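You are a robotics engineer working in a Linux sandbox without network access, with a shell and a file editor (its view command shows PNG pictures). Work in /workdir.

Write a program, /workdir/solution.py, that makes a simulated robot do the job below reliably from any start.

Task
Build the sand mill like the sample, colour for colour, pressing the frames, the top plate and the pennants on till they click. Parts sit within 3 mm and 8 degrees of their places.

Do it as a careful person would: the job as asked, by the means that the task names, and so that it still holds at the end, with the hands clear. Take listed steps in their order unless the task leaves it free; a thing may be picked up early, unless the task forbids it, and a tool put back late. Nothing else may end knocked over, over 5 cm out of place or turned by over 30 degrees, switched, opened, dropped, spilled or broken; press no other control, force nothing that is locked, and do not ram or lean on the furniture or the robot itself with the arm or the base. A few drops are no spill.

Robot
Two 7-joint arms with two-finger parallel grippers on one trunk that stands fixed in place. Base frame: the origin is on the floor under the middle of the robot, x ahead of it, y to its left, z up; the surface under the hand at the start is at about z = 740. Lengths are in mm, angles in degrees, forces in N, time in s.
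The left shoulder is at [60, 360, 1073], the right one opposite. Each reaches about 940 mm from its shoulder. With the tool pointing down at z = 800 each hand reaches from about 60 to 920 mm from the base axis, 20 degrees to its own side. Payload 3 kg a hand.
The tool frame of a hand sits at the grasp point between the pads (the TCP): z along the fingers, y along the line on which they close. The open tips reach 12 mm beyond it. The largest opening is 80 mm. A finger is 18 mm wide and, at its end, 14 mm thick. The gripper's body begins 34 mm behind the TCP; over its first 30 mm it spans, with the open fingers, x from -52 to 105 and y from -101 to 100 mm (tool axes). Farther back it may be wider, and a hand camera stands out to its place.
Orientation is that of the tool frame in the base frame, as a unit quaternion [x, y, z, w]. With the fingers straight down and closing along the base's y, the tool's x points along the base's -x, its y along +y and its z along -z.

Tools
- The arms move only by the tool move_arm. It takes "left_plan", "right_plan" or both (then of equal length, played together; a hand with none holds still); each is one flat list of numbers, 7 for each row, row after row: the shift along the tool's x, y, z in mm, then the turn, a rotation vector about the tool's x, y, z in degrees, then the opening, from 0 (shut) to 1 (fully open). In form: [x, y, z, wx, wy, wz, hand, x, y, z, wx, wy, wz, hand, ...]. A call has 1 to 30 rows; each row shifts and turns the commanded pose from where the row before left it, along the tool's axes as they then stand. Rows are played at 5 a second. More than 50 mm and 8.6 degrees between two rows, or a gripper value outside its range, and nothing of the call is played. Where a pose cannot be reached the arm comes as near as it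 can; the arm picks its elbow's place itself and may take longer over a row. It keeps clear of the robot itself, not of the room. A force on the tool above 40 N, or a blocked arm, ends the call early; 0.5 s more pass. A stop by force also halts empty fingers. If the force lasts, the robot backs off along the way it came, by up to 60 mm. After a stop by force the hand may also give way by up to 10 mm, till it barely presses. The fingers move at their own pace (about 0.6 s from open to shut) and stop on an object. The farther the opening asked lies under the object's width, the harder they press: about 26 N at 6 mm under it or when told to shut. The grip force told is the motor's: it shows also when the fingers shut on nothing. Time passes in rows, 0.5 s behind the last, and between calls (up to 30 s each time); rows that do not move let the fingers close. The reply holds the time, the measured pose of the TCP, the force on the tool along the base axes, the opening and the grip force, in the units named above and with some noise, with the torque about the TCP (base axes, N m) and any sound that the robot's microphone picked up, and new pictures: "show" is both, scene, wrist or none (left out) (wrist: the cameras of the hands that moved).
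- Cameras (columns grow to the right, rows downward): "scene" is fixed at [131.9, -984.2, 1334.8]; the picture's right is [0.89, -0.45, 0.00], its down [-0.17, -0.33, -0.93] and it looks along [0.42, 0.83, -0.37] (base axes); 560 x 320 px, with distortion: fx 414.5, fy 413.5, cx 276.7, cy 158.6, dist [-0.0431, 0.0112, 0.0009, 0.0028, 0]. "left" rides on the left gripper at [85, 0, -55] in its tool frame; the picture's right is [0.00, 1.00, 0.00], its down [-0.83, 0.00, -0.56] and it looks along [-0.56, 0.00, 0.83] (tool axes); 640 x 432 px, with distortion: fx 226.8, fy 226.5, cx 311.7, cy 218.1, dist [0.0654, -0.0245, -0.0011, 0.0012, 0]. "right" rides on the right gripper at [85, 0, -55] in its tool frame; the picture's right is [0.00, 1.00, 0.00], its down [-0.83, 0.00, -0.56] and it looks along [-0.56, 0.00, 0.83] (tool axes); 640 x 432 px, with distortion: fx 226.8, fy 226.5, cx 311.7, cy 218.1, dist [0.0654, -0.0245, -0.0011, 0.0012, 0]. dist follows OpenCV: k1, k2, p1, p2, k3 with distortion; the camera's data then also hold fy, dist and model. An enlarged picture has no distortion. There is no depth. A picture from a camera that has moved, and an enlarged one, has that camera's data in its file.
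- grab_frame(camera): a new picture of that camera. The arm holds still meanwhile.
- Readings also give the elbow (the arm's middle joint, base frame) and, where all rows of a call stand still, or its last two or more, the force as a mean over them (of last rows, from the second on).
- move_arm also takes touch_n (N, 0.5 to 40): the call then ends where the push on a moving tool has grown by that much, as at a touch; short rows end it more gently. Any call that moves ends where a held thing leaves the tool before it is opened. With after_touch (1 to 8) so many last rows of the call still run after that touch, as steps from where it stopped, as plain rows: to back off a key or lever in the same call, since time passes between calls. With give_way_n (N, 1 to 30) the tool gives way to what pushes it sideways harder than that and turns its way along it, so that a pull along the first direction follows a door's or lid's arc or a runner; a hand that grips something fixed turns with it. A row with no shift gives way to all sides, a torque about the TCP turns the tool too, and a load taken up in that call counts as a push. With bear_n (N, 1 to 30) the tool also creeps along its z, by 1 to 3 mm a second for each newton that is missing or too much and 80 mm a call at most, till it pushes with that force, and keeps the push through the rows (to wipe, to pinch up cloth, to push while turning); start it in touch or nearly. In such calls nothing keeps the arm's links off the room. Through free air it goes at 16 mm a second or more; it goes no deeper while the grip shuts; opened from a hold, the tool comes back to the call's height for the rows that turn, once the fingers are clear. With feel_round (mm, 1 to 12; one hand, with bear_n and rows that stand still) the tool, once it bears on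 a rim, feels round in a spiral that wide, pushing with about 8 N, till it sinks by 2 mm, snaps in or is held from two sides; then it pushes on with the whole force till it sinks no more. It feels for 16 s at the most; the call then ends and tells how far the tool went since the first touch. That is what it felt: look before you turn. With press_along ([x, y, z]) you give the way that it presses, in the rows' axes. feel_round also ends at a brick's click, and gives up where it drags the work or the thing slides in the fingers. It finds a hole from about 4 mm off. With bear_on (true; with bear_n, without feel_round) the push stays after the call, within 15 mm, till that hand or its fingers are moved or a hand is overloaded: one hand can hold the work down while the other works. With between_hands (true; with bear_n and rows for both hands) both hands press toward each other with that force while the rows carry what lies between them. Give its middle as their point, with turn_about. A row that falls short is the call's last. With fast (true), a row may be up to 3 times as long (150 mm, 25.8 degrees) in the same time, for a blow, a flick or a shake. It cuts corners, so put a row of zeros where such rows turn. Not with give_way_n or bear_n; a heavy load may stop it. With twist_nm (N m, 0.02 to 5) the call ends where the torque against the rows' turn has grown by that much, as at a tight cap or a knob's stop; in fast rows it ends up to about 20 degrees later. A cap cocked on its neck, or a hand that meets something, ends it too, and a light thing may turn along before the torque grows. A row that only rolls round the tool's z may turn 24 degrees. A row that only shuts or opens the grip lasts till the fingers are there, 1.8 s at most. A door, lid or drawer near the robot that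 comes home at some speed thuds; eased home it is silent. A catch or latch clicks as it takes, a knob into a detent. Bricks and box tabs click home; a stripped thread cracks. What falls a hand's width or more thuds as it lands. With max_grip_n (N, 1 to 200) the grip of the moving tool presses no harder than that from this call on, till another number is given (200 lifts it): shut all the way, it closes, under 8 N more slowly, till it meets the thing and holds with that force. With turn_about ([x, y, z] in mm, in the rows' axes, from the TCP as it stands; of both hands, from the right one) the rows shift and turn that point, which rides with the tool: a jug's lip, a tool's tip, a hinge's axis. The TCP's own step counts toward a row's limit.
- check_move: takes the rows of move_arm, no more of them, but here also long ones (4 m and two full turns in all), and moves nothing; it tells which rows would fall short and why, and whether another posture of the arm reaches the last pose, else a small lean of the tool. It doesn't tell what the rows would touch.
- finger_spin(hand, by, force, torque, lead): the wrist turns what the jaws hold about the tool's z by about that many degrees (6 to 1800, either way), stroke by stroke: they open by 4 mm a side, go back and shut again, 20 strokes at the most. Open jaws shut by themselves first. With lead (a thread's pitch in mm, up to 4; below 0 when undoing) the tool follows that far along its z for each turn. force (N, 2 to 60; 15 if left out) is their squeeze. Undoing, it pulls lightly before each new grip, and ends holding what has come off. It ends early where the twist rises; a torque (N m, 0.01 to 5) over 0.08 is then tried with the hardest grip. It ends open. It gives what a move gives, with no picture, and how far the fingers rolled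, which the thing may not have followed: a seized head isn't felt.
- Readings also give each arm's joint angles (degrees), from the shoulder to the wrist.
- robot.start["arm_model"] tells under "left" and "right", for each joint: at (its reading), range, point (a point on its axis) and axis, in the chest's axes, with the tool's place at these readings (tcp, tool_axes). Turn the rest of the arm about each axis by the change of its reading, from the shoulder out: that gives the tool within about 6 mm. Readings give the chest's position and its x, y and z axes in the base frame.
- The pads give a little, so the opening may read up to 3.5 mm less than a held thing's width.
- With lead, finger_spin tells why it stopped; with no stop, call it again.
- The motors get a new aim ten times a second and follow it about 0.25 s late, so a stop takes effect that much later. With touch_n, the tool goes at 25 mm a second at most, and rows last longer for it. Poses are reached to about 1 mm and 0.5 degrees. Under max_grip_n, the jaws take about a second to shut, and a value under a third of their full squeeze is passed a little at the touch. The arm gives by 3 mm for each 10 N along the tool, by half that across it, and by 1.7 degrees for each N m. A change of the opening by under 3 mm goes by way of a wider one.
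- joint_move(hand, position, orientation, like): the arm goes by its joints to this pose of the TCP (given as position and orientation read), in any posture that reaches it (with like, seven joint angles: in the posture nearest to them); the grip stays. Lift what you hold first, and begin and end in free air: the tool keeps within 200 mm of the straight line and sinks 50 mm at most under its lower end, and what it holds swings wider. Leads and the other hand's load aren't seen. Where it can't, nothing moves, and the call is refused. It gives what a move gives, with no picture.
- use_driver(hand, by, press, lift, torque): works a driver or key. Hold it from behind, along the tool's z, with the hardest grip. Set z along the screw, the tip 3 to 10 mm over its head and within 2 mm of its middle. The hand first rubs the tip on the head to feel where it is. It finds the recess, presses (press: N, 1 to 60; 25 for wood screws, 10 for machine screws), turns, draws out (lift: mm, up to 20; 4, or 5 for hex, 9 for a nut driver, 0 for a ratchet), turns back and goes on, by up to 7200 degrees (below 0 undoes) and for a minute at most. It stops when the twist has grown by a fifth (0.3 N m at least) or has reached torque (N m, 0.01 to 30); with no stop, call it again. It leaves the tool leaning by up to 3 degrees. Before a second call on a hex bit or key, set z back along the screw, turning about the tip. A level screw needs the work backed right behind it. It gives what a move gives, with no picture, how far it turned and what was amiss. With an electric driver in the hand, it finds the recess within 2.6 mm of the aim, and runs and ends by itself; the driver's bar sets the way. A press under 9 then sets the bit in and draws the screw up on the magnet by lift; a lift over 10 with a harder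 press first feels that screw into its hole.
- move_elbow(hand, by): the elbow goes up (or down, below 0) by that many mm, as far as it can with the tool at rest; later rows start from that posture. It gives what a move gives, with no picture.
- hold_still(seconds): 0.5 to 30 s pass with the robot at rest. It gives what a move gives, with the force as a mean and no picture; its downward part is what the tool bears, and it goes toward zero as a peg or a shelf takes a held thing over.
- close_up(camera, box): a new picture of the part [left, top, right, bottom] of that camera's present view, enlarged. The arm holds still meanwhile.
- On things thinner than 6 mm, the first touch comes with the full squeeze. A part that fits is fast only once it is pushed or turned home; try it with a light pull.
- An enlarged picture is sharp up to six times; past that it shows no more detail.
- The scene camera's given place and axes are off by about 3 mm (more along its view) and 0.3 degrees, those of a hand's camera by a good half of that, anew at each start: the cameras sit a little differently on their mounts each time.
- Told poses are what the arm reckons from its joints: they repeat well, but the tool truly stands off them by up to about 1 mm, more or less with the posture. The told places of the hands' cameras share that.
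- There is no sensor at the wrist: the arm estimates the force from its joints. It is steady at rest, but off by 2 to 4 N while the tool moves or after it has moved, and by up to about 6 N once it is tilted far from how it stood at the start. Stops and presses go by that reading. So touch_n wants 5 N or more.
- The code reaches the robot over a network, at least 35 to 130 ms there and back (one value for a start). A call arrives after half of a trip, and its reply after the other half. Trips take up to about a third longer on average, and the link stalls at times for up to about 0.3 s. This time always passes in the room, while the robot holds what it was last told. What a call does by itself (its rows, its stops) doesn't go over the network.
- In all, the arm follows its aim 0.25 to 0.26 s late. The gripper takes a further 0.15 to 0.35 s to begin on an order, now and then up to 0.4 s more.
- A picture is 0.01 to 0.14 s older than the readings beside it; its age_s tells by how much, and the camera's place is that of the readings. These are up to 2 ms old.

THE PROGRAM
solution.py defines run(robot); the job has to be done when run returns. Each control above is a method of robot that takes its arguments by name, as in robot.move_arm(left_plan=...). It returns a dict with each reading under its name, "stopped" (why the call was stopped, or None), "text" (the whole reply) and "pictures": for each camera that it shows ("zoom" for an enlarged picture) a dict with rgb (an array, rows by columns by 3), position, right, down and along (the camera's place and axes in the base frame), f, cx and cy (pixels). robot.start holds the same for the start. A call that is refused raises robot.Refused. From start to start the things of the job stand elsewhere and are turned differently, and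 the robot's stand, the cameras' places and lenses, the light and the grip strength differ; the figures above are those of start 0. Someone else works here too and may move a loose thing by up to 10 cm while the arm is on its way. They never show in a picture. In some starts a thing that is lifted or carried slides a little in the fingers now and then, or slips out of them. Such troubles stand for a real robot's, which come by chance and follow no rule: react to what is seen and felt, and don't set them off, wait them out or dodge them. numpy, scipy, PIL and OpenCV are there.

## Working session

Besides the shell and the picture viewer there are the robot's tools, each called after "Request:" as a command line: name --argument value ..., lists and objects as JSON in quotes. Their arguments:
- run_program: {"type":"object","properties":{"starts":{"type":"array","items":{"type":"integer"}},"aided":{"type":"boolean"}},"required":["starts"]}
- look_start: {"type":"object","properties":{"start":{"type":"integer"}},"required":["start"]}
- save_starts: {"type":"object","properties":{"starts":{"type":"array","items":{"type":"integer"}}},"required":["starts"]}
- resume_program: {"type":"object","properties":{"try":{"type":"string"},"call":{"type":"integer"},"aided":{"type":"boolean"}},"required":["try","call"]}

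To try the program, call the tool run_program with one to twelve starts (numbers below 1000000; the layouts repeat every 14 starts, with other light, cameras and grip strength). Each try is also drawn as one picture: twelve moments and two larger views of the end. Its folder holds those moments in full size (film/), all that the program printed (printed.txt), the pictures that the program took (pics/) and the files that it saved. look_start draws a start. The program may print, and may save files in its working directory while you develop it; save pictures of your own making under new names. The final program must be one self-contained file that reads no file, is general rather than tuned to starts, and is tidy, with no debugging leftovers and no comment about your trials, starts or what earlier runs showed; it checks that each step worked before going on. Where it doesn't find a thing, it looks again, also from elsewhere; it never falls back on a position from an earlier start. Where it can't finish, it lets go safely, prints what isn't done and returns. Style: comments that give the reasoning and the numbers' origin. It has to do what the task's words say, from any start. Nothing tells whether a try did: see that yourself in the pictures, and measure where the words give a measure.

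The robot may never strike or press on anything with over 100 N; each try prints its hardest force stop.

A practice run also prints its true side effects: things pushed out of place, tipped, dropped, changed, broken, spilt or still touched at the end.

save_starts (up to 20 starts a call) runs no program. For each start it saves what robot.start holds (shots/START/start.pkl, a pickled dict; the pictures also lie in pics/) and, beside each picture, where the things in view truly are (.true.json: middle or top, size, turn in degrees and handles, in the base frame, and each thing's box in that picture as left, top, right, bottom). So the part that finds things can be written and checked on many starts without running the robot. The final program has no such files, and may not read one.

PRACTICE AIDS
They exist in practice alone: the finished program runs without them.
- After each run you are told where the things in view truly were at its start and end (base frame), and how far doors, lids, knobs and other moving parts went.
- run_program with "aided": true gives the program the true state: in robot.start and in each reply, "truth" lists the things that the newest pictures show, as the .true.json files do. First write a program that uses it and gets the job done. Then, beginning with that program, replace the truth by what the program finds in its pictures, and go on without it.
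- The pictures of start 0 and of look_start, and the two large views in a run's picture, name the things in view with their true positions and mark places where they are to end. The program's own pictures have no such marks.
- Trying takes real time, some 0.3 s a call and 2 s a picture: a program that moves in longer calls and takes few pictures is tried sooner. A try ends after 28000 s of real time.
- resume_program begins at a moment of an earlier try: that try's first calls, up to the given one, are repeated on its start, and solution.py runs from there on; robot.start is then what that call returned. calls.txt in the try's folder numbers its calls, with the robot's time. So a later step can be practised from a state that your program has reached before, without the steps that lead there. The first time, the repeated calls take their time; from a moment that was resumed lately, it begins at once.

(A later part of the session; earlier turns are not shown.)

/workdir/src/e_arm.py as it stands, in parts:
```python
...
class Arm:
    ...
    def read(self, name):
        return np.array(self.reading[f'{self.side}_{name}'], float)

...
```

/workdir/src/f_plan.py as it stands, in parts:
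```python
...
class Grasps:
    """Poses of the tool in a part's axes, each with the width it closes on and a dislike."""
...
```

```bash
cd /workdir && cat src/e_arm.py src/f_plan.py
```

```text
# ----------------------------------------------------------------------------------------------
# The arms
# ----------------------------------------------------------------------------------------------

CAMERA = pose(np.array([(0, 1, 0), (-0.8271, 0, -0.5621), (-0.5621, 0, 0.8271)]).T, (85, 0, -55))
WIDEST = 80
FINGER = Shape([prism([(0, -40), (27, -40), (26, -20), (15, -3), (14, 12), (0, 12)], -10, 10, axis=0)])
PALM = Shape([block((-20, 21), (-101, 101), (-60, -33.5))], spacing=20)


class Trouble(Exception):
    """A step did not go as planned."""


def hand_pose(position, yaw, lean=0):
    """Fingers down, the camera looking towards `yaw`; a lean points the fingers that way, too."""
    return shift(position) @ turn(Z, yaw) @ turn(Y, 180 - lean)


def raised(T, height):
    return shift(0, 0, height) @ T


def between(A, B, step, degrees):
    """Poses from after A up to B, at most so far apart."""
    count = int(max(norm(B[:3, 3] - A[:3, 3]) / step, norm(turn_between(A, B)) / degrees)) + 1
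    return [blend(A, B, (k + 1) / count) for k in range(count)]


def plan_rows(poses, gap):
    return [float(number) for A, B in zip(poses, poses[1:])
            for number in (*(inv(A) @ B)[:3, 3], *turn_between(A, B), min(1, gap / WIDEST))]


class PadEdges:
    """Those edges of the black pads that the hand's camera sees, in the form that `fit` takes."""

    def __init__(self, gap):
        lines = np.array([[(9, 9.45, -2.7), (9, 9.45, 9.1)], [(9, 3, 10.6), (9, 8.7, 10.6)],
                          [(-9, 2, -4.2), (-9, 5.5, -4.2)]]) + (0, gap / 2, 0)
        lines = np.vstack([lines, lines * (1, -1, 1)])
        self.edge = np.vstack([np.linspace(a, b, 20) for a, b in lines])
        self.tangent = np.repeat(unit(lines[:, 1] - lines[:, 0]), 20, axis=0)
        self.length, self.centre = np.ones(len(self.edge)), np.zeros(3)

    def edges_seen(self, eye):
        return np.arange(len(self.edge)), True


class Arm:
    """One arm with its gripper and camera.  All poses are in the work frame."""

    def __init__(self, robot, side, work):
        self.robot, self.side, self.work = robot, side, work
        self.reading = dict(robot.start)
        self.lens = robot.start['pictures'][side]
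        self.mount, self.gains = CAMERA, np.ones(3)
        self.aim, self.opening = self.tool, WIDEST   # what the arm was last told
        self.sounds = []
        model = robot.start['arm_model'][side]
        self.shoulder_in_base = np.add(robot.start['chest position'], model['point'][1])
        # The arms mirror each other, so their last joints count in opposite senses.
        self.sense = -np.sign(np.dot(model['axis'][6], model['tool_axes'][2]))
        self.twist_range = sorted(self.sense * np.array(model['range'][6]))

    def read(self, name):
        return np.array(self.reading[f'{self.side}_{name}'], float)

    @property
    def tool(self):
        rotation = Rotation.from_quat(self.read('orientation')).as_matrix()
        return inv(self.work) @ pose(rotation, self.read('position'))

    @property
    def gap(self):
        return float(self.read('finger_gap'))

    @property
    def shoulder(self):
        return apply(inv(self.work), self.shoulder_in_base)

    @property
    def rest(self):
        """A pose close before the shoulder, where the hand is out of the other arm's way."""
        return inv(self.work) @ hand_pose(self.shoulder_in_base * (1, 0.95, 1) + (210, 0, 7), 0)

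    # Reach

    def inward(self, positions, axes):
        """The wrist sits 88 mm to one side of the tool's axis: the side towards the shoulder."""
        back = unit((self.shoulder - positions + 207 * axes) * (1, 1, 0))
        return unit(back - axes * np.sum(back * axes, axis=-1, keepdims=True))

    def twist(self, tools):
        """About the last joint's angle in these poses, anticlockwise as seen from above."""
        inward = self.inward(tools[..., :3, 3], tools[..., :3, 2])
        x, y = (np.sum(tools[..., :3, k] * inward, axis=-1) for k in (0, 1))
        middle = np.mean(self.twist_range)
        return middle + wrap(np.degrees(np.arctan2(y, x)) - middle)

    def posture(self, tools):
        """How awkward each pose is (infinite if out of reach), and points along wrist and forearm.

        By the arm model, the wrist is 207 mm behind the TCP, the forearm 393 and the upper arm 327 long.
        """
        axes = tools[:, :3, 2]
        inward = self.inward(tools[:, :3, 3], axes)
        flange = tools[:, :3, 3] - 207 * axes
        wrist = flange + 88 * inward
        span, outward = norm(wrist - self.shoulder), unit(wrist - self.shoulder)
        cosine = np.clip((span ** 2 + 393 ** 2 - 327 ** 2) / (2 * span * 393), -1, 1)[:, None]
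        forearm = outward * cosine - unit(Z - outward * outward[:, 2:]) * np.sqrt(1 - cosine ** 2)
        bent_back = np.degrees(np.arcsin(np.sum(forearm * inward, axis=1)))
        spare = np.ptp(self.twist_range) / 2 - np.abs(self.twist(tools) - np.mean(self.twist_range))
        cost = 4 * ramp(span, 680, 712) ** 2 + 2 * ramp(spare, 35, 8) + ramp(spare, 160, 0) / 2
        cost[(span > 712) | (spare < 8) | (bent_back > 15)] = np.inf
        side = 65 * np.cross(axes, inward)
        return cost, np.stack([flange, wrist, wrist - 200 * forearm]
                              + [wrist - k * forearm + s * side for k in (0, 90) for s in SIDES], 1)

    def way(self, A, B):
        """Poses from after A to B on a straight line, turning the way that the last joint allows."""
        twists = self.twist(A), self.twist(B)
        count = int(max(abs(twists[1] - twists[0]), angle(A[:3, 2], B[:3, 2])) / 40) + 1
        poses = []
        for share in np.arange(1, count) / count:
            position, axis = ((A + share * (B - A))[:3, k] for k in (3, 2))
            axis = unit(axis)
            x = apply(turn(axis, -np.interp(share, (0, 1), twists)), self.inward(position, axis))
            poses.append(pose(np.c_[x, np.cross(axis, x), axis], position))
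        return poses + [B]

    def short_at(self, poses):
        """Asks the robot about a run of poses; gives the index of the first that it cannot reach."""
        rows = plan_rows([self.aim] + poses[:30], self.opening)
        try:
            text = self.robot.check_move(**{f'{self.side}_plan': rows})['text']
        except self.robot.Refused:
            return None
        short = re.search(r'fall short: row (\d+)', text)
        return int(short[1]) - 1 if short else None

    # Moving

    def take(self, reply):
        self.reading.update(reply)
        if reply.get('heard'):
            self.sounds.append(str(reply['heard']))

    def play(self, poses, **options):
        """Moves through the poses, one to a row.  Gives the reason if it ended early."""
        for k in range(0, len(poses), 30):
            rows = plan_rows([self.aim] + poses[k:k + 30], self.opening)
            reply = self.robot.move_arm(**{f'{self.side}_plan': rows}, **options)
            self.take(reply)
            if reply['stopped'] or 'out of reach' in reply['text']:
                self.aim = self.tool
                return reply['stopped'] or 'out of reach'
            self.aim = poses[k:k + 30][-1]
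        return None

    def go(self, *poses, step=40, **options):
        """Moves through free air, easing into the last pose."""
        rows = [T for A, B in zip((self.aim, *poses), poses) for T in between(A, B, step, 8)]
        rows[-1:] = between(([self.aim] + rows)[-2], rows[-1], 20, 4)
        ended = self.play(rows, **options)
        if ended:
            raise Trouble(ended)
        self.aim = self.tool                         # so that small errors do not add up

    def nudge(self, *vector):
        """Shifts the aim while in touch with something; the arm then acts as a spring."""
        ended = self.play([shift(*vector) @ self.aim])
        if ended:
            raise Trouble(ended)

    def open_to(self, gap):
        self.opening = min(gap, WIDEST)
        ended = self.play([self.aim] * 2)
        if ended:
            raise Trouble(ended)

    def wait(self, seconds):
        self.take(self.robot.hold_still(seconds=seconds))

    # Looking

    def look(self, points):
        """An enlarged picture of the part of the camera's view in which these points lie."""
        tool = self.tool
        seen = apply(inv(tool @ self.mount), points)
        flat = np.clip(seen[:, :2] / np.maximum(seen[:, 2:], 10), -1.4, 1.4)
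        k1, k2 = self.lens.get('dist', (0, 0))[:2]
        flat *= np.polyval((k2, k1, 1), norm(flat) ** 2)[:, None]
        pixels = flat * self.lens['f'] + (self.lens['cx'], self.lens['cy'])
        size = np.array(self.lens['rgb'].shape[1::-1])
        half = np.clip(np.ptp(pixels, axis=0), size / 6, size) / 2     # sharp up to six times
        middle = np.clip((pixels.min(axis=0) + pixels.max(axis=0)) / 2, half, size - half)
        box = [int(v) for v in (*(middle - half), *(middle + half))]
        reply = self.robot.close_up(camera=self.side, box=box)
        self.take(reply)
        hand = [(FINGER, tool @ turn(Z, a) @ shift(0, self.gap / 2, 0)) for a in (0, 180)]
        return View(reply['pictures']['zoom'], tool @ self.mount, self.gains, hand + [(PALM, tool)])

    def look_at(self, shape, T, margin):
        corners = apply(T, shape.hull)
        return self.look(np.vstack([corners + margin * s * axis for s in SIDES for axis in (X, Y, Z)]))

    def calibrate(self):
        """The camera sits up to 3 mm off its stated place; the pads in its picture tell by how much."""
        pads, tool = PadEdges(self.gap), self.tool
        view = self.look(apply(tool, np.vstack([pads.edge * 1.15 + 6 * s * Z for s in SIDES])))
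        view.hand = []
        seen = fit(view, pads, ('black',), tool, (), (3, 3, 3, 0.001, 0.001, 0.001),
                   (6, 5, 3, 2, 1.2, 0.8, 0.5))
        error = (inv(tool) @ seen)[:3, 3]
        if support(view, pads, ('black',), seen) > 0.5:
            self.mount = shift(-error) @ self.mount

    def balance(self, view):
        """Takes out the camera's colour cast by the grey of the board."""
        board = view.rgb[view.outline([(BOARDS, pose())]) > 0]
        if len(board) > 5000:
            grey = np.median(board, axis=0) / BOARD_GREY
            self.gains = np.clip(self.gains * grey.mean() / grey, 0.75, 1.3)


# ----------------------------------------------------------------------------------------------
# Room for the hand, grasps and ways
# ----------------------------------------------------------------------------------------------

# The gripper in its tool frame: palm, the box behind it, camera, camera rod and the flange's knobs.
BODY_BOXES = [((-20, 20), (-101, 101), (-100, -34)), ((-52, -20), (-16, 16), (-83, -43)),
              ((70, 110), (-19, 19), (-84, -45)), ((20, 72), (-6, 6), (-100, -65)),
              ((-30, 30), (-92, 92), (-145, -100))]
BODY_POINTS = surface_points(triangles_of([block(*box) for box in BODY_BOXES]
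                                          + [lathe([(46, -165), (46, -95)], sides=12)]), 8)
# A finger, with y counted from its pad.
FINGER_BOXES = [((-9, 9), (0, 14), (-4, 12)), ((-9, 9), (3, 20), (-13, -4)),
                ((-10, 10), (8, 26), (-24, -13)), ((-10.5, 10.5), (0, 26), (-34, -24))]
FINGER_POINTS = surface_points(triangles_of([block(*box) for box in FINGER_BOXES]), 4)
PAD_MIDDLE = 3.5                                     # beyond the TCP
MARGINS = ((2, 0.5), (4, 2), (8, 5), (14, 12))       # sideways and upward, from tight to travelling
TIGHT_PLAY, ROOMY_PLAY = 3.5, 7                      # between each open finger and the part


def disc(radius):
    return cv2.getStructuringElement(cv2.MORPH_ELLIPSE, (2 * radius + 1,) * 2)


def finger_points(*gaps):
    one = np.vstack([FINGER_POINTS + (0, min(gap, WIDEST) / 2, 0) for gap in gaps])
    return np.vstack([one, one * (1, -1, 1)])


class Relief:
    """Height maps of the table and all on it.  A hand above them is also free to go straight up."""

    LOW, HIGH = np.array([-420, -280]), np.array([440, 200])

    def __init__(self, things, snug=()):
        """The things in `snug` get 2 mm less margin: the fingers have to work close by them."""
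        grid = np.stack(np.meshgrid(*map(np.arange, self.LOW, self.HIGH), indexing='ij'), axis=-1)
        floor = np.where((grid > TABLE[0]).all(axis=-1), floor_z(grid), -400).astype(np.float32)
        tops, snug_tops = np.full((2, *floor.shape), -400, np.float32)
        tops[(grid[..., 0] > NEXT_BOARD_X + 60) & (floor == 0)] = 45      # the other toy's parts
        tops[grid[..., 1] >= WALL_Y] = 5000
        for heights, group in ((tops, things), (snug_tops, snug)):
            for shape, T in group:
                points = apply(T, shape.points)
                np.maximum.at(heights, self.cell(points), points[:, 2])
        self.tops = np.maximum(tops, snug_tops)
        self.maps = [np.max([cv2.dilate(floor, disc(aside)) + 0.3 * up, cv2.dilate(tops, disc(aside)) + up,
                             cv2.erode(cv2.dilate(snug_tops, disc(aside + 1)), disc(3)) + up], axis=0)
                     for aside, up in MARGINS]
        # The wrist's links are about 60 mm in radius.
        self.wrist_map = cv2.dilate(self.maps[3], np.ones((89, 89), np.uint8)) + 50

    def cell(self, points):
        return tuple(np.clip(points[..., k] + (0.5 - self.LOW[k]), 0, self.HIGH[k] - self.LOW[k] - 1)
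                     .astype(np.intp) for k in (0, 1))

    def depth(self, tools, points, level):
        """For each pose, how far these points of the tool dip into the map of that margin."""
        depths = [np.zeros(0)]
        for k in range(0, len(tools), 200):
            some = tools[k:k + 200].astype(np.float32)
            placed = points.astype(np.float32) @ some[:, :3, :3].transpose(0, 2, 1) + some[:, None, :3, 3]
            depths.append((self.maps[level][self.cell(placed)] - placed[..., 2]).max(axis=1))
        return np.concatenate(depths)

    def wrist_depth(self, links):
        return (self.wrist_map[self.cell(links)] - links[..., 2]).max(axis=1)

    def play(self, tool, width):
        """How far each finger may open beyond a part of that width."""
        roomy = self.depth(tool[None], finger_points(width + 2 * ROOMY_PLAY + 4), 0)[0] < 0
        return ROOMY_PLAY if roomy else TIGHT_PLAY

    def costs(self, arm, tools, width):
        """How unwelcome each pose is for taking or leaving a part; infinite where it will not do."""
        tilt = np.degrees(np.arccos(np.clip(-tools[:, 2, 2], -1, 1)))
        roll = np.degrees(np.arcsin(np.clip(np.abs(tools[:, 2, 1]), 0, 1)))
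        cost = np.where((tilt < 72) & (roll < 36), (tilt / 25) ** 2 + (roll / 20) ** 2, np.inf)
        left = np.flatnonzero(np.isfinite(cost))
        strain, links = arm.posture(tools[left])
        cost[left] += np.where(self.wrist_depth(links) < 0, strain, np.inf)
        fingers = finger_points(width + 1, width + 2 * TIGHT_PLAY)
        for points, level, penalty in ((BODY_POINTS[::12], 1, np.inf), (fingers, 0, np.inf),
                                       (BODY_POINTS, 1, np.inf), (fingers, 1, 2), (BODY_POINTS, 2, 3)):
            left = np.flatnonzero(np.isfinite(cost))
            cost[left[self.depth(tools[left], points, level) > 0]] += penalty
        return cost

    def route(self, arm, A, B, gap, load=None):
        """Poses that lead from A up, across and down to B, as low as is safe; None if none do."""
        points = np.vstack([BODY_POINTS, finger_points(gap, arm.gap)[::2]]
                           + ([] if load is None else [load]))
        at_start, at_end = pose(B[:3, :3], A[:3, 3]), pose(A[:3, :3], B[:3, 3])
        middle = (A[:3, 3] + B[:3, 3]) / 2
        # Where the wall or a tower leaves no room to turn on the way, turn at the front of the board.
        hubs = [[pose(T[:3, :3], (x, y, middle[2])) for T in (A, B)]
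                for x, y in ((middle[0], 0), (middle[0], -90), (-150, -90), (100, -90))]
        options = []
        for vias in [[], [at_start], [at_end]] + hubs:
            stops = [A, *vias, B]
            keys = [A] + [T for P, Q in zip(stops, stops[1:]) for T in arm.way(P, Q)]
            dense = np.array([A] + [T for P, Q in zip(keys, keys[1:]) for T in between(P, Q, 12, 6)])
            needed = dense[:, 2, 3] + np.maximum(self.depth(dense, points, 3),
                                                 self.wrist_depth(arm.posture(dense)[1]))
            if needed.max() > 1000:                  # by the wall: go by the working margin there
                needed = np.where(needed > 1000, dense[:, 2, 3] + self.depth(dense, points, 1) + 12, needed)
            keys = [raised(T, max(0, needed.max() - T[2, 3])) for T in keys]
            if needed.max() < 1000 and np.isfinite(arm.posture(np.array(keys[1:]))[0]).all():
                length = norm(np.diff([T[:3, 3] for T in keys], axis=0)).sum()
                options.append((length + 4 * needed.max() + 80 * len(vias), keys + [B]))
        return min(options, key=first)[1] if options else None


def symmetries(kind):
    spins = [pose()] if kind.axis is None else [turn(kind.axis, a) for a in range(0, 360, 15)]
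    return np.array([L @ S for L in kind.likes for S in spins])


def squared(kind, T):
    """A round part's pose with its spin chosen so that its y axis is level."""
    if kind.axis is None:
        return T
    axis = T[:3, :3] @ kind.axis
    y = unit(np.cross(Z, axis)) if abs(axis[2]) < 0.999 else unit(np.cross(axis, X))
    columns = (axis, y, np.cross(axis, y)) if kind is WHEEL else (np.cross(y, axis), y, axis)
    return pose(np.transpose(columns), T[:3, 3])


class Grasps:
    """Poses of the tool in a part's axes, each with the width it closes on and a dislike."""

    def __init__(self, entries):
        self.tools, self.widths, self.dislikes = map(np.array, zip(*entries))

    def costs(self, relief, arm, kind, poses):
        """Tool poses and their costs, indexed by part pose, symmetry and grasp."""
        tools = np.array([squared(kind, T) for T in poses])[:, None] @ symmetries(kind)
        tools = tools[:, :, None] @ self.tools
        cost = np.empty(tools.shape[:3])
        for width in np.unique(self.widths):
            some = tools[:, :, self.widths == width]
            cost[:, :, self.widths == width] = relief.costs(
                arm, some.reshape(-1, 4, 4), width).reshape(some.shape[:3])
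        return tools, cost


@functools.lru_cache(maxsize=None)
def grasps_of(kind):
    """All ways to come at the kind's pinches in which nothing but the pads touches the part."""
    entries = []
    # A low part can only be had with the ends or the corners of the pads.
    holds = [((0, 0, 0), 0)] + [((x, 0, -3.5), 3 + abs(x) / 4) for x in (0, -4.5, 4.5)
                                if kind not in (FRAME, WHEEL)]
    for (middle, closing, width, dislike), flip in itertools.product(kind.pinches, SIDES):
        if flip < 0 and kind.axis is Z:
            continue
        from_above = pose(np.c_[np.cross(flip * closing, -Z), flip * closing, -Z], middle)
        for pitch, (offset, worse) in itertools.product(range(-180, 180, 10), holds):
            G = from_above @ turn(Y, pitch) @ shift(offset - PAD_MIDDLE * Z)
            points = apply(inv(G), kind.shape.points)
            outside = np.c_[points[:, 0], np.abs(points[:, 1]) - width / 2 - 2.5, points[:, 2]]
            if not any(((p > low - 1.5) & (p < high + 1.5)).all(axis=1).any()
                       for p, boxes in ((points, BODY_BOXES), (outside, FINGER_BOXES))
                       for low, high in np.transpose(boxes, (0, 2, 1))):
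                entries.append((G, width, dislike + worse))
    return Grasps(entries)
```

```bash
cd /workdir && cat src/g_bench.py
```

```text
# ----------------------------------------------------------------------------------------------
# Knowing where everything is
# ----------------------------------------------------------------------------------------------

BOARD_LEVEL = 740 - TABLE_Z                          # in the base frame: the board lies on the table
# Places to look from: position of the TCP, yaw and lean.  The first three show the whole board,
# the others look round and over the mill.
LOOKOUTS = [((-190, -108, 285), 90, 8), ((0, -115, 285), 90, 10), ((190, -108, 285), 90, 8),
            ((-170, 20, 230), 40, 10), ((60, -90, 300), 100, 15), ((-60, -150, 200), 90, 0),
            ((230, -130, 200), 90, 0), ((-230, -130, 200), 90, 0)]


class Part:
    def __init__(self, kind, colours, base=None, seat=(0, 0, 0)):
        self.kind, self.colours = kind, tuple(colours.split())
        self.base, self.seat = base, shift(seat)     # the part that it goes on, and where on it
        self.pose = None                             # None while it is unknown or in a hand
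        self.last_seen = np.zeros(3)
        self.done = False

    def __str__(self):
        return f'{self.colours[-1]} {self.kind.name}'

    @property
    def thing(self):
        return self.kind.shape, self.pose

    @property
    def design(self):
        """Its place on a foot that stands at the origin."""
        return self.base.design @ self.seat if self.base else pose()

    @property
    def place(self):
        return (self.base.pose if self.base.done else self.base.place) @ self.seat


def mill_parts():
    """The foot, then the parts in an order in which each can still be lowered into its place."""
    foot = base = Part(FOOT, 'teal')
    parts = [foot, Part(PAN, 'white', foot, (TOWER_X, 0, 4.4)), Part(PAIL, 'purple', foot, (RING_X, 0, 4.4))]
    seat = (TOWER_X, 0, FOOT_TOP)
    for frame_colour, wheel_colour in (('blue', 'yellow'), ('red', 'pink'), ('green', 'orange')):
        base, seat = Part(FRAME, frame_colour, base, seat), (0, 0, FRAME_HEIGHT)
        parts += [base, Part(WHEEL, wheel_colour, base, (0, 0, 29))]
    plate = Part(PLATE, 'white', base, seat)
    hopper = Part(HOPPER, 'yellow', plate, (0, 0, 1))
    return (parts + [plate, hopper, Part(SIEVE, 'green', hopper, (0, 0, 33.2))]
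            + [Part(PENNANT, 'white red', plate, (44 * a, 0, 10)) for a in (1, -1)])


class Bench:
    """The two arms and what is known of the things before them.  One arm works at a time."""

    def __init__(self, robot):
        self.arms = [Arm(robot, side, shift(0, 0, BOARD_LEVEL)) for side in ('left', 'right')]
        self.arm = None
        self.foot, *self.parts = mill_parts()
        self.sample = [(p.kind.shape, shift(SAMPLE_AT) @ p.design) for p in (self.foot, *self.parts)]
        self.load = None                             # the part in the hand, and its pose in the tool frame
        self.held = None

    def things(self, *but):
        return FIXTURES + self.sample + [p.thing for p in (self.foot, *self.parts)
                                         if p.pose is not None and p not in but]

    def travel(self, goal):
        load = None if self.load is None else apply(self.held, self.load.kind.shape.points[::5])
        route = Relief(self.things()).route(self.arm, self.arm.tool, goal, self.arm.opening, load)
        if route is None:
            raise Trouble('no free way')
        self.arm.go(*route, step=45 if self.load is None else 30)

    def use(self, arm):
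        if self.arm not in (None, arm):
            self.travel(self.arm.rest)
        self.arm = arm

    def find_foot(self):
        """Sets the work frame on the bare foot; the sample's foot is too built over to pass for it."""
        for arm in self.arms:
            arm.calibrate()
        for yaw in (None, 0, 35, -35):
            finds = [(0, None)]
            for arm in self.arms:
                if yaw is not None:
                    arm.go(hand_pose(arm.rest[:3, 3], yaw, 15))
                wide = arm.look(apply(arm.tool @ CAMERA, [(-200, -200, 100), (200, 200, 100)]))
                for spot in spots(wide, 'teal', [])[:3]:
                    view = arm.look_at(FOOT.shape, shift(spot - FOOT.shape.centre), 45)
                    finds.append(recognise(view, FOOT, self.foot.colours, spot, [], [(0,)], 60))
            score, found = max(finds, key=first)
            if score > LIKELY:
                self.centre_on(found)
                self.foot.done = True
                for arm in self.arms:
                    arm.go(arm.rest)
                return
        raise Trouble('the foot of the mill was not found')

    def centre_on(self, foot):
        for arm in self.arms:
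            arm.work = arm.work @ shift(*foot[:2, 3], 0) @ turn(Z, heading(foot[:3, 0]))
            arm.aim = arm.tool
        self.foot.pose = pose()

    def go_to_lookout(self, lookout):
        position, yaw, lean = lookout
        for back in (0, 30, 60, 90):
            T = hand_pose(position - back * Y, yaw, lean + back / 10)
            cost, arm = min(((arm.posture(T[None])[0][0] + (arm is not self.arm), arm)
                             for arm in self.arms), key=first)
            if cost < 3.5:
                break
        self.use(arm)
        arm.opening = WIDEST
        self.travel(T)

    def strip(self, x):
        """A picture of the table's whole depth, round this x."""
        return self.arm.look([(x + 130 * a, y, z) for a in SIDES for y, z in ((-180, -12), (180, 60))])

    def survey(self):
        """Measures the foot once more from nearer by, reads the sample and finds the loose parts."""
        self.go_to_lookout(LOOKOUTS[1])
        view = self.arm.look_at(FOOT.shape, pose(), 15)
        score, found = recognise(view, FOOT, self.foot.colours, FOOT.shape.centre, [], [(0,)], 15)
        if score > LIKELY:
            self.centre_on(found)
        for k in (1, 0, 2) if self.arm is self.arms[0] else (1, 2, 0):
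            x = LOOKOUTS[k][0][0]
            self.go_to_lookout(LOOKOUTS[k])
            if (self.arm.gains == 1).all():
                self.arm.balance(self.strip(x))
            if k == 2:
                self.read_sample()
            self.scan(x, UPRIGHT + TOPPLED)

    def read_sample(self):
        """Gives the frames and the wheels their order by the colours seen on the sample."""
        view = self.arm.look(np.add(SAMPLE_AT, [(-80, -40, 0), (80, 40, PLATE_Z), (80, -40, PLATE_Z)]))
        for kind in (FRAME, WHEEL):
            parts = [p for p in self.parts if p.kind is kind]
            looks = [(p.colours, p.pose, p.last_seen) for p in parts]
            shown = np.zeros((3, 3))
            for level, part in enumerate(parts):
                points = apply(shift(SAMPLE_AT) @ part.design, kind.shape.points[::3])
                pixels = view.project(points[view.in_sight(points, self.sample)])
                if len(pixels):
                    shown[level] = [sample(view.tint(look[0]), pixels[None]).mean() for look in looks]
            order = max(itertools.permutations(range(3)), key=lambda o: shown[range(3), o].sum())
            for part, k in zip(parts, order):
                part.colours, part.pose, part.last_seen = looks[k]

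    def identify(self, view, parts, near, tilts, reach):
        """Which of these parts is near this point?  Toppled poses are tried only if others fail."""
        best = (0, None, None)
        for groups in (tilts[:2], tilts[2:]):
            if best[0] < SURE:
                for part in {p.kind: p for p in parts[::-1]}.values():
                    found = recognise(view, part.kind, part.colours, near, self.things(part), groups, reach)
                    best = max(best, (*found, part), key=first)
        return best

    def scan(self, x, tilts):
        """Looks for all missing parts on a strip of the table, and at each likely one closely."""
        view = self.strip(x)
        for colour in [*PLASTICS, 'white']:
            tried = []
            while len(tried) < 5:
                missing = [p for p in self.parts if p.pose is None and colour in p.colours]
                fresh = [s for s in (spots(view, colour, self.things()) if missing else [])
                         if on_table(s) and abs(s[0] - x) < 150 and all(norm(s - t) > 25 for t in tried)]
                if not fresh:
                    break
                tried.append(fresh[0])
                score, T, part = self.identify(view, missing, fresh[0], tilts, 35)
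                if score > 0.2:
                    close = self.arm.look_at(part.kind.shape, T, 14)
                    score, T, part = self.identify(close, missing if score < LIKELY else [part],
                                                   apply(T, part.kind.shape.centre), tilts, 12)
                    if score > LIKELY:
                        part.pose, part.last_seen = T, T[:3, 3]

    def search(self, part):
        """Looks for a part from one place after another, first where it was last seen."""
        for lookouts in (LOOKOUTS[:3], LOOKOUTS[3:]):
            for lookout in sorted(lookouts, key=lambda l: abs(l[0][0] - part.last_seen[0])):
                try:
                    self.go_to_lookout(lookout)
                except Trouble:
                    continue
                self.scan(lookout[0][0] + 200 * np.cos(np.radians(lookout[1])), UPRIGHT + TOPPLED)
                if part.pose is not None:
                    return
        raise Trouble('it was not found')

    def measure(self, part):
        """Takes a loose part's pose afresh from close by; forgets it if the part is not there."""
        kind, others = part.kind, self.things(part)
        view = self.arm.look_at(*part.thing, 10)
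        score, T = settle(view, kind, part.colours, fit(view, kind.shape, part.colours, part.pose, others),
                          others)
        if score < SURE:
            near = apply(part.pose, kind.shape.centre)
            score, T = max((score, T), self.identify(view, [part], near, UPRIGHT + TOPPLED, 15)[:2], key=first)
        part.pose = T if score > LIKELY else None

    def measure_held(self):
        """Takes the pose of the part in the hand, where it may have slid or swung between the pads."""
        part, tool = self.load, self.arm.tool
        shape, guess = part.kind.shape, tool @ self.held
        view = self.arm.look_at(shape, guess, 6)
        T = fit(view, shape, part.colours, guess, (), (5, 5, 5, 5, 5, 5))
        if likeness(view, part.kind, part.colours, T) < SURE:
            swings = [(tool @ turn(Y, a) @ turn(Z, b) @ self.held)[:3, :3]
                      for a in range(-48, 49, 6) for b in (-10, 0, 10)]
            guesses = sweep(view, shape, part.colours, apply(guess, shape.centre), swings, 18)
            T = best_fits(view, shape, part.colours, [T] + guesses[:8], ())[0]
        self.held = inv(tool) @ T

    def measure_base(self, base):
        """Takes the pose of the part of the mill that is to be built on."""
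        others = self.things(base) + ([(self.load.kind.shape, self.arm.tool @ self.held)] if self.load else [])
        view = self.arm.look_at(*base.thing, 6)
        T = fit(view, base.kind.shape, base.colours, base.pose, others, (5, 5, 0.5, 0.05, 0.05, 3),
                (3, 2.5, 2, 1.2, 0.8, 0.6))
        if (support(view, base.kind.shape, base.colours, T, others) or 0) > LIKELY:
            base.pose = levelled(base.kind, T)
```

```bash
cd /workdir && cat src/h_job.py; cat dev/hooks.py
```

```text
# ----------------------------------------------------------------------------------------------
# Building
# ----------------------------------------------------------------------------------------------

Move = collections.namedtuple('Move', 'cost arm pick put width seats')


def hover_over(tool, relief, width):
    """A pose clear of the part, from which the fingers slide straight on to their places."""
    closing = tool[:3, 1]
    rise = unit(Z - closing * closing[2])
    height = max(35, relief.depth(tool[None], finger_points(0, width), 3)[0])
    return shift(min(height, 80) * rise / rise[2]) @ tool


def free_spots(relief, radius, near):
    """A few places on the board, well apart, with room for a part of this radius and for fingers."""
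    room = cv2.distanceTransform(np.uint8(relief.tops < 1), cv2.DIST_L2, 5)
    grid = np.mgrid[tuple(slice(low + radius, high - radius, 10) for low, high in BOARD.T)].reshape(2, -1).T
    spare = room[relief.cell(grid)] - radius
    merit = np.minimum(spare, 35) - 0.03 * norm(grid - near[:2]) - 0.2 * np.maximum(grid[:, 1] + 30, 0)
    chosen = []
    for k in np.argsort(-merit):
        if len(chosen) < 4 and spare[k] > 2 and all(norm(grid[k] - c) > 70 for c in chosen):
            chosen.append(grid[k])
    return chosen


class Builder(Bench):

    # Choosing a move

    def moves_to(self, part, relief, goals, later, seats):
        """Ways to take the part to one of the goals; `later` is the cost still to come after each."""
        moves, grasps = [], grasps_of(part.kind)
        for arm in self.arms:
            picks, pick_cost = (a[0] for a in grasps.costs(relief, arm, part.kind, [part.pose]))
            pick_cost += grasps.dislikes * (1 + seats) + 0.7 * (arm is not self.arm)
            tilt = np.degrees(np.arccos(np.clip(-grasps.tools[:, 2, 2], -1, 1)))
            merit = pick_cost.min(axis=0) + np.minimum(tilt / 25, 4) ** 2
            useful = [k for k in np.argsort(merit)[:400 if seats else 80] if np.isfinite(merit[k])]
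            if not useful or not len(goals):
                continue
            puts, put_cost = grasps.only(useful).costs(relief, arm, part.kind, goals)
            put_cost += np.reshape(later, (-1, 1, 1))
            puts, put_cost = puts.reshape(-1, len(useful), 4, 4), put_cost.reshape(-1, len(useful))
            for n, k in enumerate(useful):
                for i, j in itertools.product(np.argsort(pick_cost[:, k])[:5], np.argsort(put_cost[:, n])[:5]):
                    cost = pick_cost[i, k] + put_cost[j, n]
                    if np.isfinite(cost):
                        cost += abs(arm.twist(picks[i, k]) - arm.twist(puts[j, n])) / 300
                        moves.append(Move(cost, arm, picks[i, k], puts[j, n], grasps.widths[k], seats))
        return moves

    def seating_costs(self, part, relief, poses):
        """For each pose that the part might be in, the cost of the best move from there to its seat."""
        best, grasps = np.full(len(poses), np.inf), grasps_of(part.kind)
        for arm in self.arms:
            cost = grasps.costs(relief, arm, part.kind, [part.place])[1][0].min(axis=0) + 2 * grasps.dislikes
            useful = [k for k in np.argsort(cost)[:400 if len(poses) == 1 else 30] if np.isfinite(cost[k])]
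            if useful and len(poses):
                picks = grasps.only(useful).costs(relief, arm, part.kind, poses)[1]
                best = np.minimum(best, (picks + cost[useful]).min(axis=(1, 2)))
        return best

    def relief_at_turn(self, part):
        """The table as it will be when the parts before this one are on the mill."""
        before = [p for p in self.parts[:self.parts.index(part)] if not p.done]
        built = [(p.kind.shape, p.place) for p in before if p is not part.base]
        base = part.base.thing if part.base.done else (part.base.kind.shape, part.base.place)
        return Relief(self.things(part, part.base, *before) + built, [base])

    def resting_poses(self, part, relief, near):
        """Poses on free spots of the board in which the part can be left standing."""
        kind = part.kind
        yaws = [0] if kind.axis is Z else range(0, 360 // len(kind.likes), 30)
        radius = norm(kind.shape.hull[:, :2]).max()
        return [shift(*spot, -kind.shape.hull[:, 2].min()) @ turn(Z, yaw)
                for spot in free_spots(relief, radius + 3, near) for yaw in yaws]

    def moves_aside(self, part):
        relief = Relief(self.things(part))
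        goals = self.resting_poses(part, relief, part.pose[:3, 3])
        later = self.seating_costs(part, self.relief_at_turn(part), goals)
        return self.moves_to(part, relief, goals, np.minimum(later, 25) + 5, False)

    def first_possible(self, part, moves):
        """The cheapest move that has free ways and that the robot says it can make."""
        relief, without, refused = Relief(self.things()), Relief(self.things(part)), []

        def was_refused(arm, T):
            return any(arm is other and norm(T[:3, 3] - P[:3, 3]) < 12 and norm(turn_between(T, P)) < 12
                       for other, P in refused)

        for move in sorted(moves, key=first):
            arm = move.arm
            if len(refused) > 25:
                break
            if was_refused(arm, move.pick) or was_refused(arm, move.put):
                continue
            self.use(arm)
            hover = hover_over(move.pick, relief, move.width)
            load = apply(inv(move.pick) @ part.pose, part.kind.shape.points[::5])
            there = relief.route(arm, arm.tool, hover, move.width + 2 * ROOMY_PLAY)
            onward = there and without.route(arm, hover, raised(move.put, 50), move.width, load)
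            if not onward:
                refused.append((arm, move.put if there else move.pick))
                continue
            short = arm.short_at(there + [move.pick] + onward + [move.put])
            if short is None:
                return move
            refused.append((arm, move.put if short > len(there) else move.pick))
        return None

    # Carrying it out

    def holding(self):
        return self.load is not None and self.arm.gap > 1.5

    def pick_up(self, part, move):
        arm, kind, planned = self.arm, part.kind, part.pose
        relief, grasp = Relief(self.things(part)), inv(planned) @ move.pick
        arm.opening = min(WIDEST, move.width + 2 * relief.play(move.pick, move.width))
        lift = (hover_over(move.pick, Relief(self.things()), move.width) - move.pick)[:3, 3]
        self.travel(shift(lift) @ move.pick)
        self.measure(part)
        if part.pose is None or not close_to(kind, part.pose, planned, 7, 7):
            raise Trouble('it has moved')
        tool = alike(kind, part.pose, planned) @ grasp
        tips = apply(tool, finger_points(move.width, arm.opening))
        tool = raised(tool, np.clip((floor_z(tips) + 0.8 - tips[:, 2]).max(), 0, 3))
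        arm.go(shift(lift) @ tool)
        arm.go(shift(0.1 * lift) @ tool, step=10, touch_n=10)
        arm.go(tool)
        self.load, self.held, part.pose = part, inv(arm.tool) @ part.pose, None
        arm.open_to(0)
        if not self.holding() or abs(arm.gap - move.width) > 4:
            self.let_go(move.width, lift)
            raise Trouble('the fingers missed it')
        arm.go(shift(lift) @ tool, step=12)

    def let_go(self, width, lift=None):
        """Opens the fingers and draws them away; the part is taken to stay where it is."""
        arm, part = self.arm, self.load
        arm.go(arm.tool)                             # eases off any push
        play = Relief(self.things()).play(arm.tool, width)
        part.pose, self.load = arm.tool @ self.held, None
        part.last_seen = part.pose[:3, 3]
        arm.open_to(width + 2 * play)
        arm.go(hover_over(arm.tool, Relief(self.things()), width) if lift is None else shift(lift) @ arm.tool,
               step=15)

    def lower(self, target, entry, clicks):
        """Feels the held part down to the target; says whether it got there (and clicked)."""
        arm = self.arm
        arm.go(raised(target, entry + 5), step=15)
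        arm.go(raised(target, entry + 2))
        arm.sounds.clear()
        idle, wiggles = arm.read('ft_force')[2], [1.2, 2.2]
        for _ in range(30):
            above, lag = (arm.tool - target)[2, 3], (arm.tool - arm.aim)[2, 3]
            push = arm.read('ft_force')[2] - idle
            if clicks and any('snap' in sound or 'click' in sound for sound in arm.sounds):
                return True
            if above < 2.5:
                # A click takes some 5 N; a loose part is down as soon as the arm hangs back.
                if above < -4 or (push > 20 if clicks else lag > 1.3):
                    return not clicks
            elif lag > 3 or push > 9:                # caught on a rim
                if not wiggles:
                    return False
                radius = wiggles.pop(0)
                arm.play([shift(radius * turn(Z, a)[:3, 0]) @ arm.aim for a in range(0, 450, 45)] + [arm.aim])
                continue
            arm.nudge(0, 0, -1.5 if above < 3 else -2.5)
        return False

    def seat(self, part, move):
        arm, kind, target = self.arm, part.kind, move.put
        for offset in ((0, 0), (0, 0), (1.5, 0), (-1.5, 0), (0, 1.5), (0, -1.5)):
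            self.travel(raised(target, 80 if kind is PLATE else 50))
            self.measure_base(part.base)
            self.measure_held()
            place = alike(kind, part.place, move.put @ self.held)
            target = place @ inv(self.held)
            if kind is WHEEL:                        # share the room between the walls with the fingers
                along = inv(self.held)[0, 3]
                target = shift(-np.sign(along) * np.clip(abs(along) - 11.5, 0, 3.5) / 2 * place[:3, 0]) @ target
            target = shift(apply(turn(Z, heading(target[:3, 0])), (*offset, 0))) @ target
            if np.isinf(Relief(self.things(part.base)).costs(arm, raised(target, 2)[None], arm.gap)[0]):
                raise Trouble('it has slipped too far in the fingers')
            if self.lower(target, kind.entry, kind.clicks):
                part.done = True
                self.let_go(arm.gap)
                return self.check(part)
            arm.go(raised(arm.tool, 12))
        raise Trouble('it would not go home')

    def check(self, part):
        """Looks whether a part that only lies in its place is really there."""
        if not part.kind.clicks:
            view, others = self.arm.look_at(*part.thing, 10), self.things(part)
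            T = fit(view, part.kind.shape, part.colours, part.pose, others, (5, 5, 1, 5, 5, 5))
            score = support(view, part.kind.shape, part.colours, T, others)
            if score is not None and not (score > LIKELY and close_to(part.kind, T, part.place, 2.7, 7)):
                part.done, part.pose = False, T if score > LIKELY else None
                raise Trouble('it does not sit right')
        part.pose = alike(part.kind, part.place, part.pose)

    def set_down(self, part, put):
        self.travel(raised(put, 25))
        planned = put @ self.held
        self.measure_held()
        self.lower(planned @ inv(alike(part.kind, self.held, inv(put) @ planned)), 0, False)
        self.let_go(self.arm.gap)

    def carry_out(self, part, move):
        self.pick_up(part, move)
        if move.seats:
            self.seat(part, move)
        else:
            self.set_down(part, move.put)

    def recover(self):
        """Empties the hand, on a free spot if it still holds something, and lifts it clear."""
        arm, part = self.arm, self.load
        arm.wait(1)
        if self.holding():
            relief = Relief(self.things())
            goals = self.resting_poses(part, relief, arm.tool[:3, 3])
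            puts, cost = Grasps([(inv(self.held), arm.gap, 0)]).costs(relief, arm, part.kind, goals)
            self.set_down(part, puts.reshape(-1, 4, 4)[cost.argmin()])
        else:
            if part is not None:
                part.last_seen, self.load = arm.tool[:3, 3], None
            arm.go(raised(arm.tool, 40), step=20)

    def advance(self, part):
        """One step towards having the part on the mill."""
        if part.pose is None:
            self.search(part)
        moves = self.moves_to(part, self.relief_at_turn(part), [part.place], [0], True)
        if min(map(first, moves), default=np.inf) > 12:
            moves += self.moves_aside(part)
        move = self.first_possible(part, moves)
        if move is None:
            raise Trouble('no grasp is within reach')
        self.carry_out(part, move)

    def build(self):
        self.find_foot()
        self.survey()
        for part in self.parts:
            for _ in range(6):
                try:
                    self.advance(part)
                except Trouble as trouble:
                    print(f'{part}: {trouble}')
                    self.recover()
                if part.done:
                    break
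            else:
                if part.kind.clicks:
                    break
        self.use(None)


def run(robot):
    builder = Builder(robot)
    builder.build()
    print('Not done:', [str(p) for p in builder.parts if not p.done])


# ---- development hooks (not part of the final program) ----
import time as _time, pickle as _pickle, traceback as _tb
np.set_printoptions(precision=1, suppress=True, linewidth=200)
_S = dict(b=None, n=0, t=0, calls=0, t0=_time.process_time(), truth={})
_log = open('log.txt', 'w')
def log(*a): _log.write(f"[{_S['t']:.0f}s c{_S['calls']} p{_S['n']}] " + ' '.join(map(str, a)) + '\n'); _log.flush()
_print = print
def print(*a): log('!!', *a)
def fmt(T): return 'None' if T is None else f'{T[:3, 3]} y{heading(T[:3, 0]):.1f} t{angle(T[:3, 2], Z):.1f}'
def fmtt(T): return f'{T[:3, 3].round()} yaw{heading(-T[:3, 0]):.0f} pitch{np.degrees(np.arcsin(-T[2, 0])):.0f} roll{np.degrees(np.arcsin(T[2, 1])):.0f}'
def _wrap(cls, name):
    def deco(f):
        old = getattr(cls, name); setattr(cls, name, lambda self, *a, **k: f(old, self, *a, **k))
    return deco
@_wrap(Arm, 'take')
def _(old, self, reply):
    old(self, reply); _S['t'] = reply.get('time_s', _S['t']); _S['calls'] += 1
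    if reply.get('heard'): log('  heard', reply['heard'])
    if reply.get('stopped') or 'out of reach' in reply['text']: log('  STOP', self.side, reply['stopped'], [v for k, v in reply.items() if 'reach' in k], fmtt(self.tool), self.read('joint angles'))
    if reply.get('truth') and reply.get('pictures'): _S['truth'] = reply['truth']
    if f'{self.side}_joint angles' in reply: _Q.append((self.side, self.work, self.tool, self.read('joint angles'), self.read('elbow')))
_Q = []
@_wrap(Arm, 'short_at')
def _(old, self, poses):
    r = old(self, poses); _S['calls'] += 1
    if r is not None: log('  short at', r, 'of', len(poses), self.side, fmtt(poses[r]), 'cost', self.posture(poses[r][None])[0], 'twist %.0f' % self.twist(poses[r]), _S.get('why'))
    return r
@_wrap(View, '__init__')
def _(old, self, picture, camera, gains=1.0, hand=()):
    old(self, picture, camera, gains, hand); _S['n'] += 1; _S['view'] = self; b = _S['b']
    _pickle.dump(dict(pic={k: picture[k] for k in ('f', 'cx', 'cy')}, camera=camera, gains=gains, hand=[T for _, T in hand], work=b.arms[0].work, truth=_S['truth'],
                      poses=[p.pose for p in (b.foot, *b.parts)], done=[p.done for p in (b.foot, *b.parts)], load=b.load and b.parts.index(b.load), held=b.held), open(f"v{_S['n']:03d}.pkl", 'wb'))
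def terr(part, T):
    if T is None or not _S['truth']: return ''
    c = apply(T, part.kind.shape.centre); W = inv(_S['b'].arms[0].work)
    e = [c - apply(W, t['centre']) for t in _S['truth'] if t['name'].startswith(part.colours[-1]) and t['name'].endswith(part.kind.name)]
    return f'err{min(e, key=norm)}' if e else ''
@_wrap(Bench, 'identify')
def _(old, self, view, parts, near, tilts, reach):
    t = _time.process_time(); r = old(self, view, parts, near, tilts, reach); log('  identify', near.round(), reach, '->', r[2], '%.2f' % r[0], fmt(r[1]), terr(r[2], r[1]), '%.1fs' % (_time.process_time() - t)); return r
@_wrap(Bench, 'centre_on')
def _(old, self, foot): old(self, foot); log('foot', fmt(foot), 'mounts', *[(a.mount - CAMERA)[:3, 3] for a in self.arms])
@_wrap(Bench, 'read_sample')
def _(old, self): old(self); log('sample', *[p.colours[0] for p in self.parts[2:8]])
@_wrap(Bench, 'measure')
def _(old, self, part):
    P = part.pose; r = old(self, part); T = part.pose
    log('  measure', part, fmt(T), '' if T is None else f'moved{(T - P)[:3, 3]} s{likeness(_S["view"], part.kind, part.colours, T, self.things(part)):.2f}', terr(part, T)); return r
@_wrap(Bench, 'measure_held')
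def _(old, self):
    P = self.held; r = old(self); part = self.load; T = alike(part.kind, self.held, P)
    log('  held d', (T - P)[:3, 3], P[:3, :3] @ turn_between(P, T), 'gap', self.arm.gap, f's{likeness(_S["view"], part.kind, part.colours, self.arm.tool @ self.held):.2f}', terr(part, self.arm.tool @ T)); return r
@_wrap(Bench, 'measure_base')
def _(old, self, base):
    P = base.pose; r = old(self, base); o = self.things(base) + ([(self.load.kind.shape, self.arm.tool @ self.held)] if self.load else [])
    log('  base', base, fmt(base.pose), 'd', (base.pose - P)[:3, 3], 's%.2f' % (support(_S['view'], base.kind.shape, base.colours, base.pose, o) or -1), terr(base, base.pose)); return r
@_wrap(Builder, 'lower')
def _(old, self, target, *a):
    c = _S['calls']; r = old(self, target, *a); log('  lower', r, 'off', (self.arm.tool - target)[:3, 3], 'F', self.arm.read('ft_force'), 'calls', _S['calls'] - c); return r
@_wrap(Builder, 'carry_out')
def _(old, self, part, move):
    log('MOVE', part, 'seat' if move.seats else 'ASIDE', move.arm.side, 'cost %.1f w%.0f' % (move.cost, move.width), fmtt(move.pick), '->', fmtt(move.put)); return old(self, part, move)
@_wrap(Builder, '__init__')
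def _(old, self, robot): _S['b'] = self; old(self, robot)
_run = run
def run(robot):
    cm = robot.check_move
    def check(**k):
        r = cm(**k); _S['why'] = r['text'][r['text'].find('('):][:110]; return r
    try: robot.check_move = check
    except Exception: pass
    try: _run(robot)
    except Exception: log('CRASH', _tb.format_exc())
    log('END cpu %.0f' % (_time.process_time() - _S['t0'])); _pickle.dump(_Q, open('joints.pkl', 'wb'))
```

```bash
cd /workdir && python3 - <<'E'
import re
p='src/f_plan.py'; s=open(p).read()
s=s.replace('''    def costs(self, relief, arm, kind, poses):
''','''    def only(self, indices):
        return Grasps(zip(self.tools[indices], self.widths[indices], self.dislikes[indices]))

    def costs(self, relief, arm, kind, poses):
''')
open(p,'w').write(s)
E
./build.sh; cat build.sh env.sh; cat dev/lib.py
```

```text
1726 solution.py
#!/bin/bash
# build.sh [final]
cd /workdir; cat src/*.py > solution.py; [ "$1" = final ] || cat dev/hooks.py >> solution.py
python3 -c "import ast;ast.parse(open('solution.py').read())" && wc -l solution.py
export OMP_NUM_THREADS=1 OPENBLAS_NUM_THREADS=1
import sys, glob, pickle, time, os
sys.path.insert(0, '/workdir/dev'); from mont import mont
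for _f in sorted(glob.glob('/workdir/src/*.py')):
    exec(compile(open(_f).read(), _f, 'exec'))
np.set_printoptions(precision=2, suppress=True, linewidth=170)
def told(p): return pose(Rotation.from_matrix(np.c_[p['right'], p['down'], p['along']]).as_matrix(), p['position'])
def draw(view, things, im=None, flip=True):
    im = np.clip(view.rgb[..., ::-1], 0, 255).astype(np.uint8).copy() if im is None else im
    for sh, cols, T, *o in things:
        i, w = view.edges(sh, T, o[0] if o else ())
        if len(i) == 0: continue
        P = apply(T, sh.edge[i]); sl = max(1.3, .5 * view.scale(apply(T, sh.centre)))
        n, d, s = view.match(P, sh.tangent[i] @ T[:3, :3].T, cols, 2 * sl)
        for q, e in zip(view.project(P), (np.abs(d) < sl) & (s > .2)):
            cv2.circle(im, tuple(int(v * 16) for v in q), 14, (255, 0, 0) if e else (255, 0, 255), -1, cv2.LINE_AA, 4)
    return im[::-1, ::-1].copy() if flip else im
```

Request:
run_program --starts '[2]' --aided true

```text
start 2: the program ran to its end; ended at 602 s after 504 calls; force stops 1, the hardest at 40 N; side effects: mill wheel yellow is still touched; mill frame blue is still touched; picture: runs/011_start2/film.png
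truly, at the start (base frame, mm): white catch pan middle [598.0, -43.0, 760.0], turned 38.0 degrees; purple pail middle [566.0, -142.0, 754.0], turned 21.0 degrees; yellow mill wheel middle [717.0, 208.0, 770.0], turned -90.0 degrees; pink mill wheel middle [634.0, 185.0, 770.0], turned -90.0 degrees; orange mill wheel middle [717.0, 108.0, 770.0], turned -90.0 degrees; yellow hopper middle [690.0, -252.0, 773.0], turned -90.0 degrees; green sieve middle [682.0, -157.0, 760.0], turned -90.0 degrees; blue frame middle [844.0, 108.0, 781.0], turned -150.0 degrees; red frame middle [812.0, 0.0, 781.0], turned -90.0 degrees; green frame middle [790.0, 221.0, 781.0], turned -30.0 degrees; white top plate middle [630.0, 65.0, 761.0], turned -90.0 degrees; red pennant middle [834.0, -83.0, 782.0], turned -16.0 degrees; red pennant middle [620.0, -255.0, 782.0], turned -90.0 degrees; sample mill middle [793.0, -211.0, 878.0], turned -90.0 degrees; teal mill foot middle [715.0, -21.0, 767.0], turned -90.0 degrees; mill work board middle [718.0, -20.0, 751.0], turned -90.0 degrees
truly, at the end (base frame, mm): white catch pan middle [714.0, 0.0, 769.0], turned 91.0 degrees; purple pail middle [715.0, -63.0, 775.0], turned 26.0 degrees; yellow mill wheel middle [638.0, -33.0, 815.0], turned -90.0 degrees; pink mill wheel middle [635.0, 185.0, 770.0], turned -90.0 degrees; orange mill wheel middle [718.0, 109.0, 770.0], turned -90.0 degrees; yellow hopper middle [691.0, -251.0, 773.0], turned -90.0 degrees; green sieve middle [683.0, -156.0, 760.0], turned -90.0 degrees; blue frame middle [717.0, 0.0, 809.0], turned 91.0 degrees; red frame middle [813.0, 1.0, 781.0], turned -90.0 degrees; green frame middle [791.0, 222.0, 781.0], turned -30.0 degrees; white top plate middle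 [631.0, 65.0, 761.0], turned -90.0 degrees; red pennant middle [834.0, -82.0, 782.0], turned -16.0 degrees; red pennant middle [621.0, -254.0, 782.0], turned -90.0 degrees; teal mill foot middle [714.0, -21.0, 771.0], turned -89.0 degrees; mill work board middle [718.0, -19.0, 751.0], turned -90.0 degrees; sample mill middle [794.0, -211.0, 878.0], turned -90.0 degrees
```

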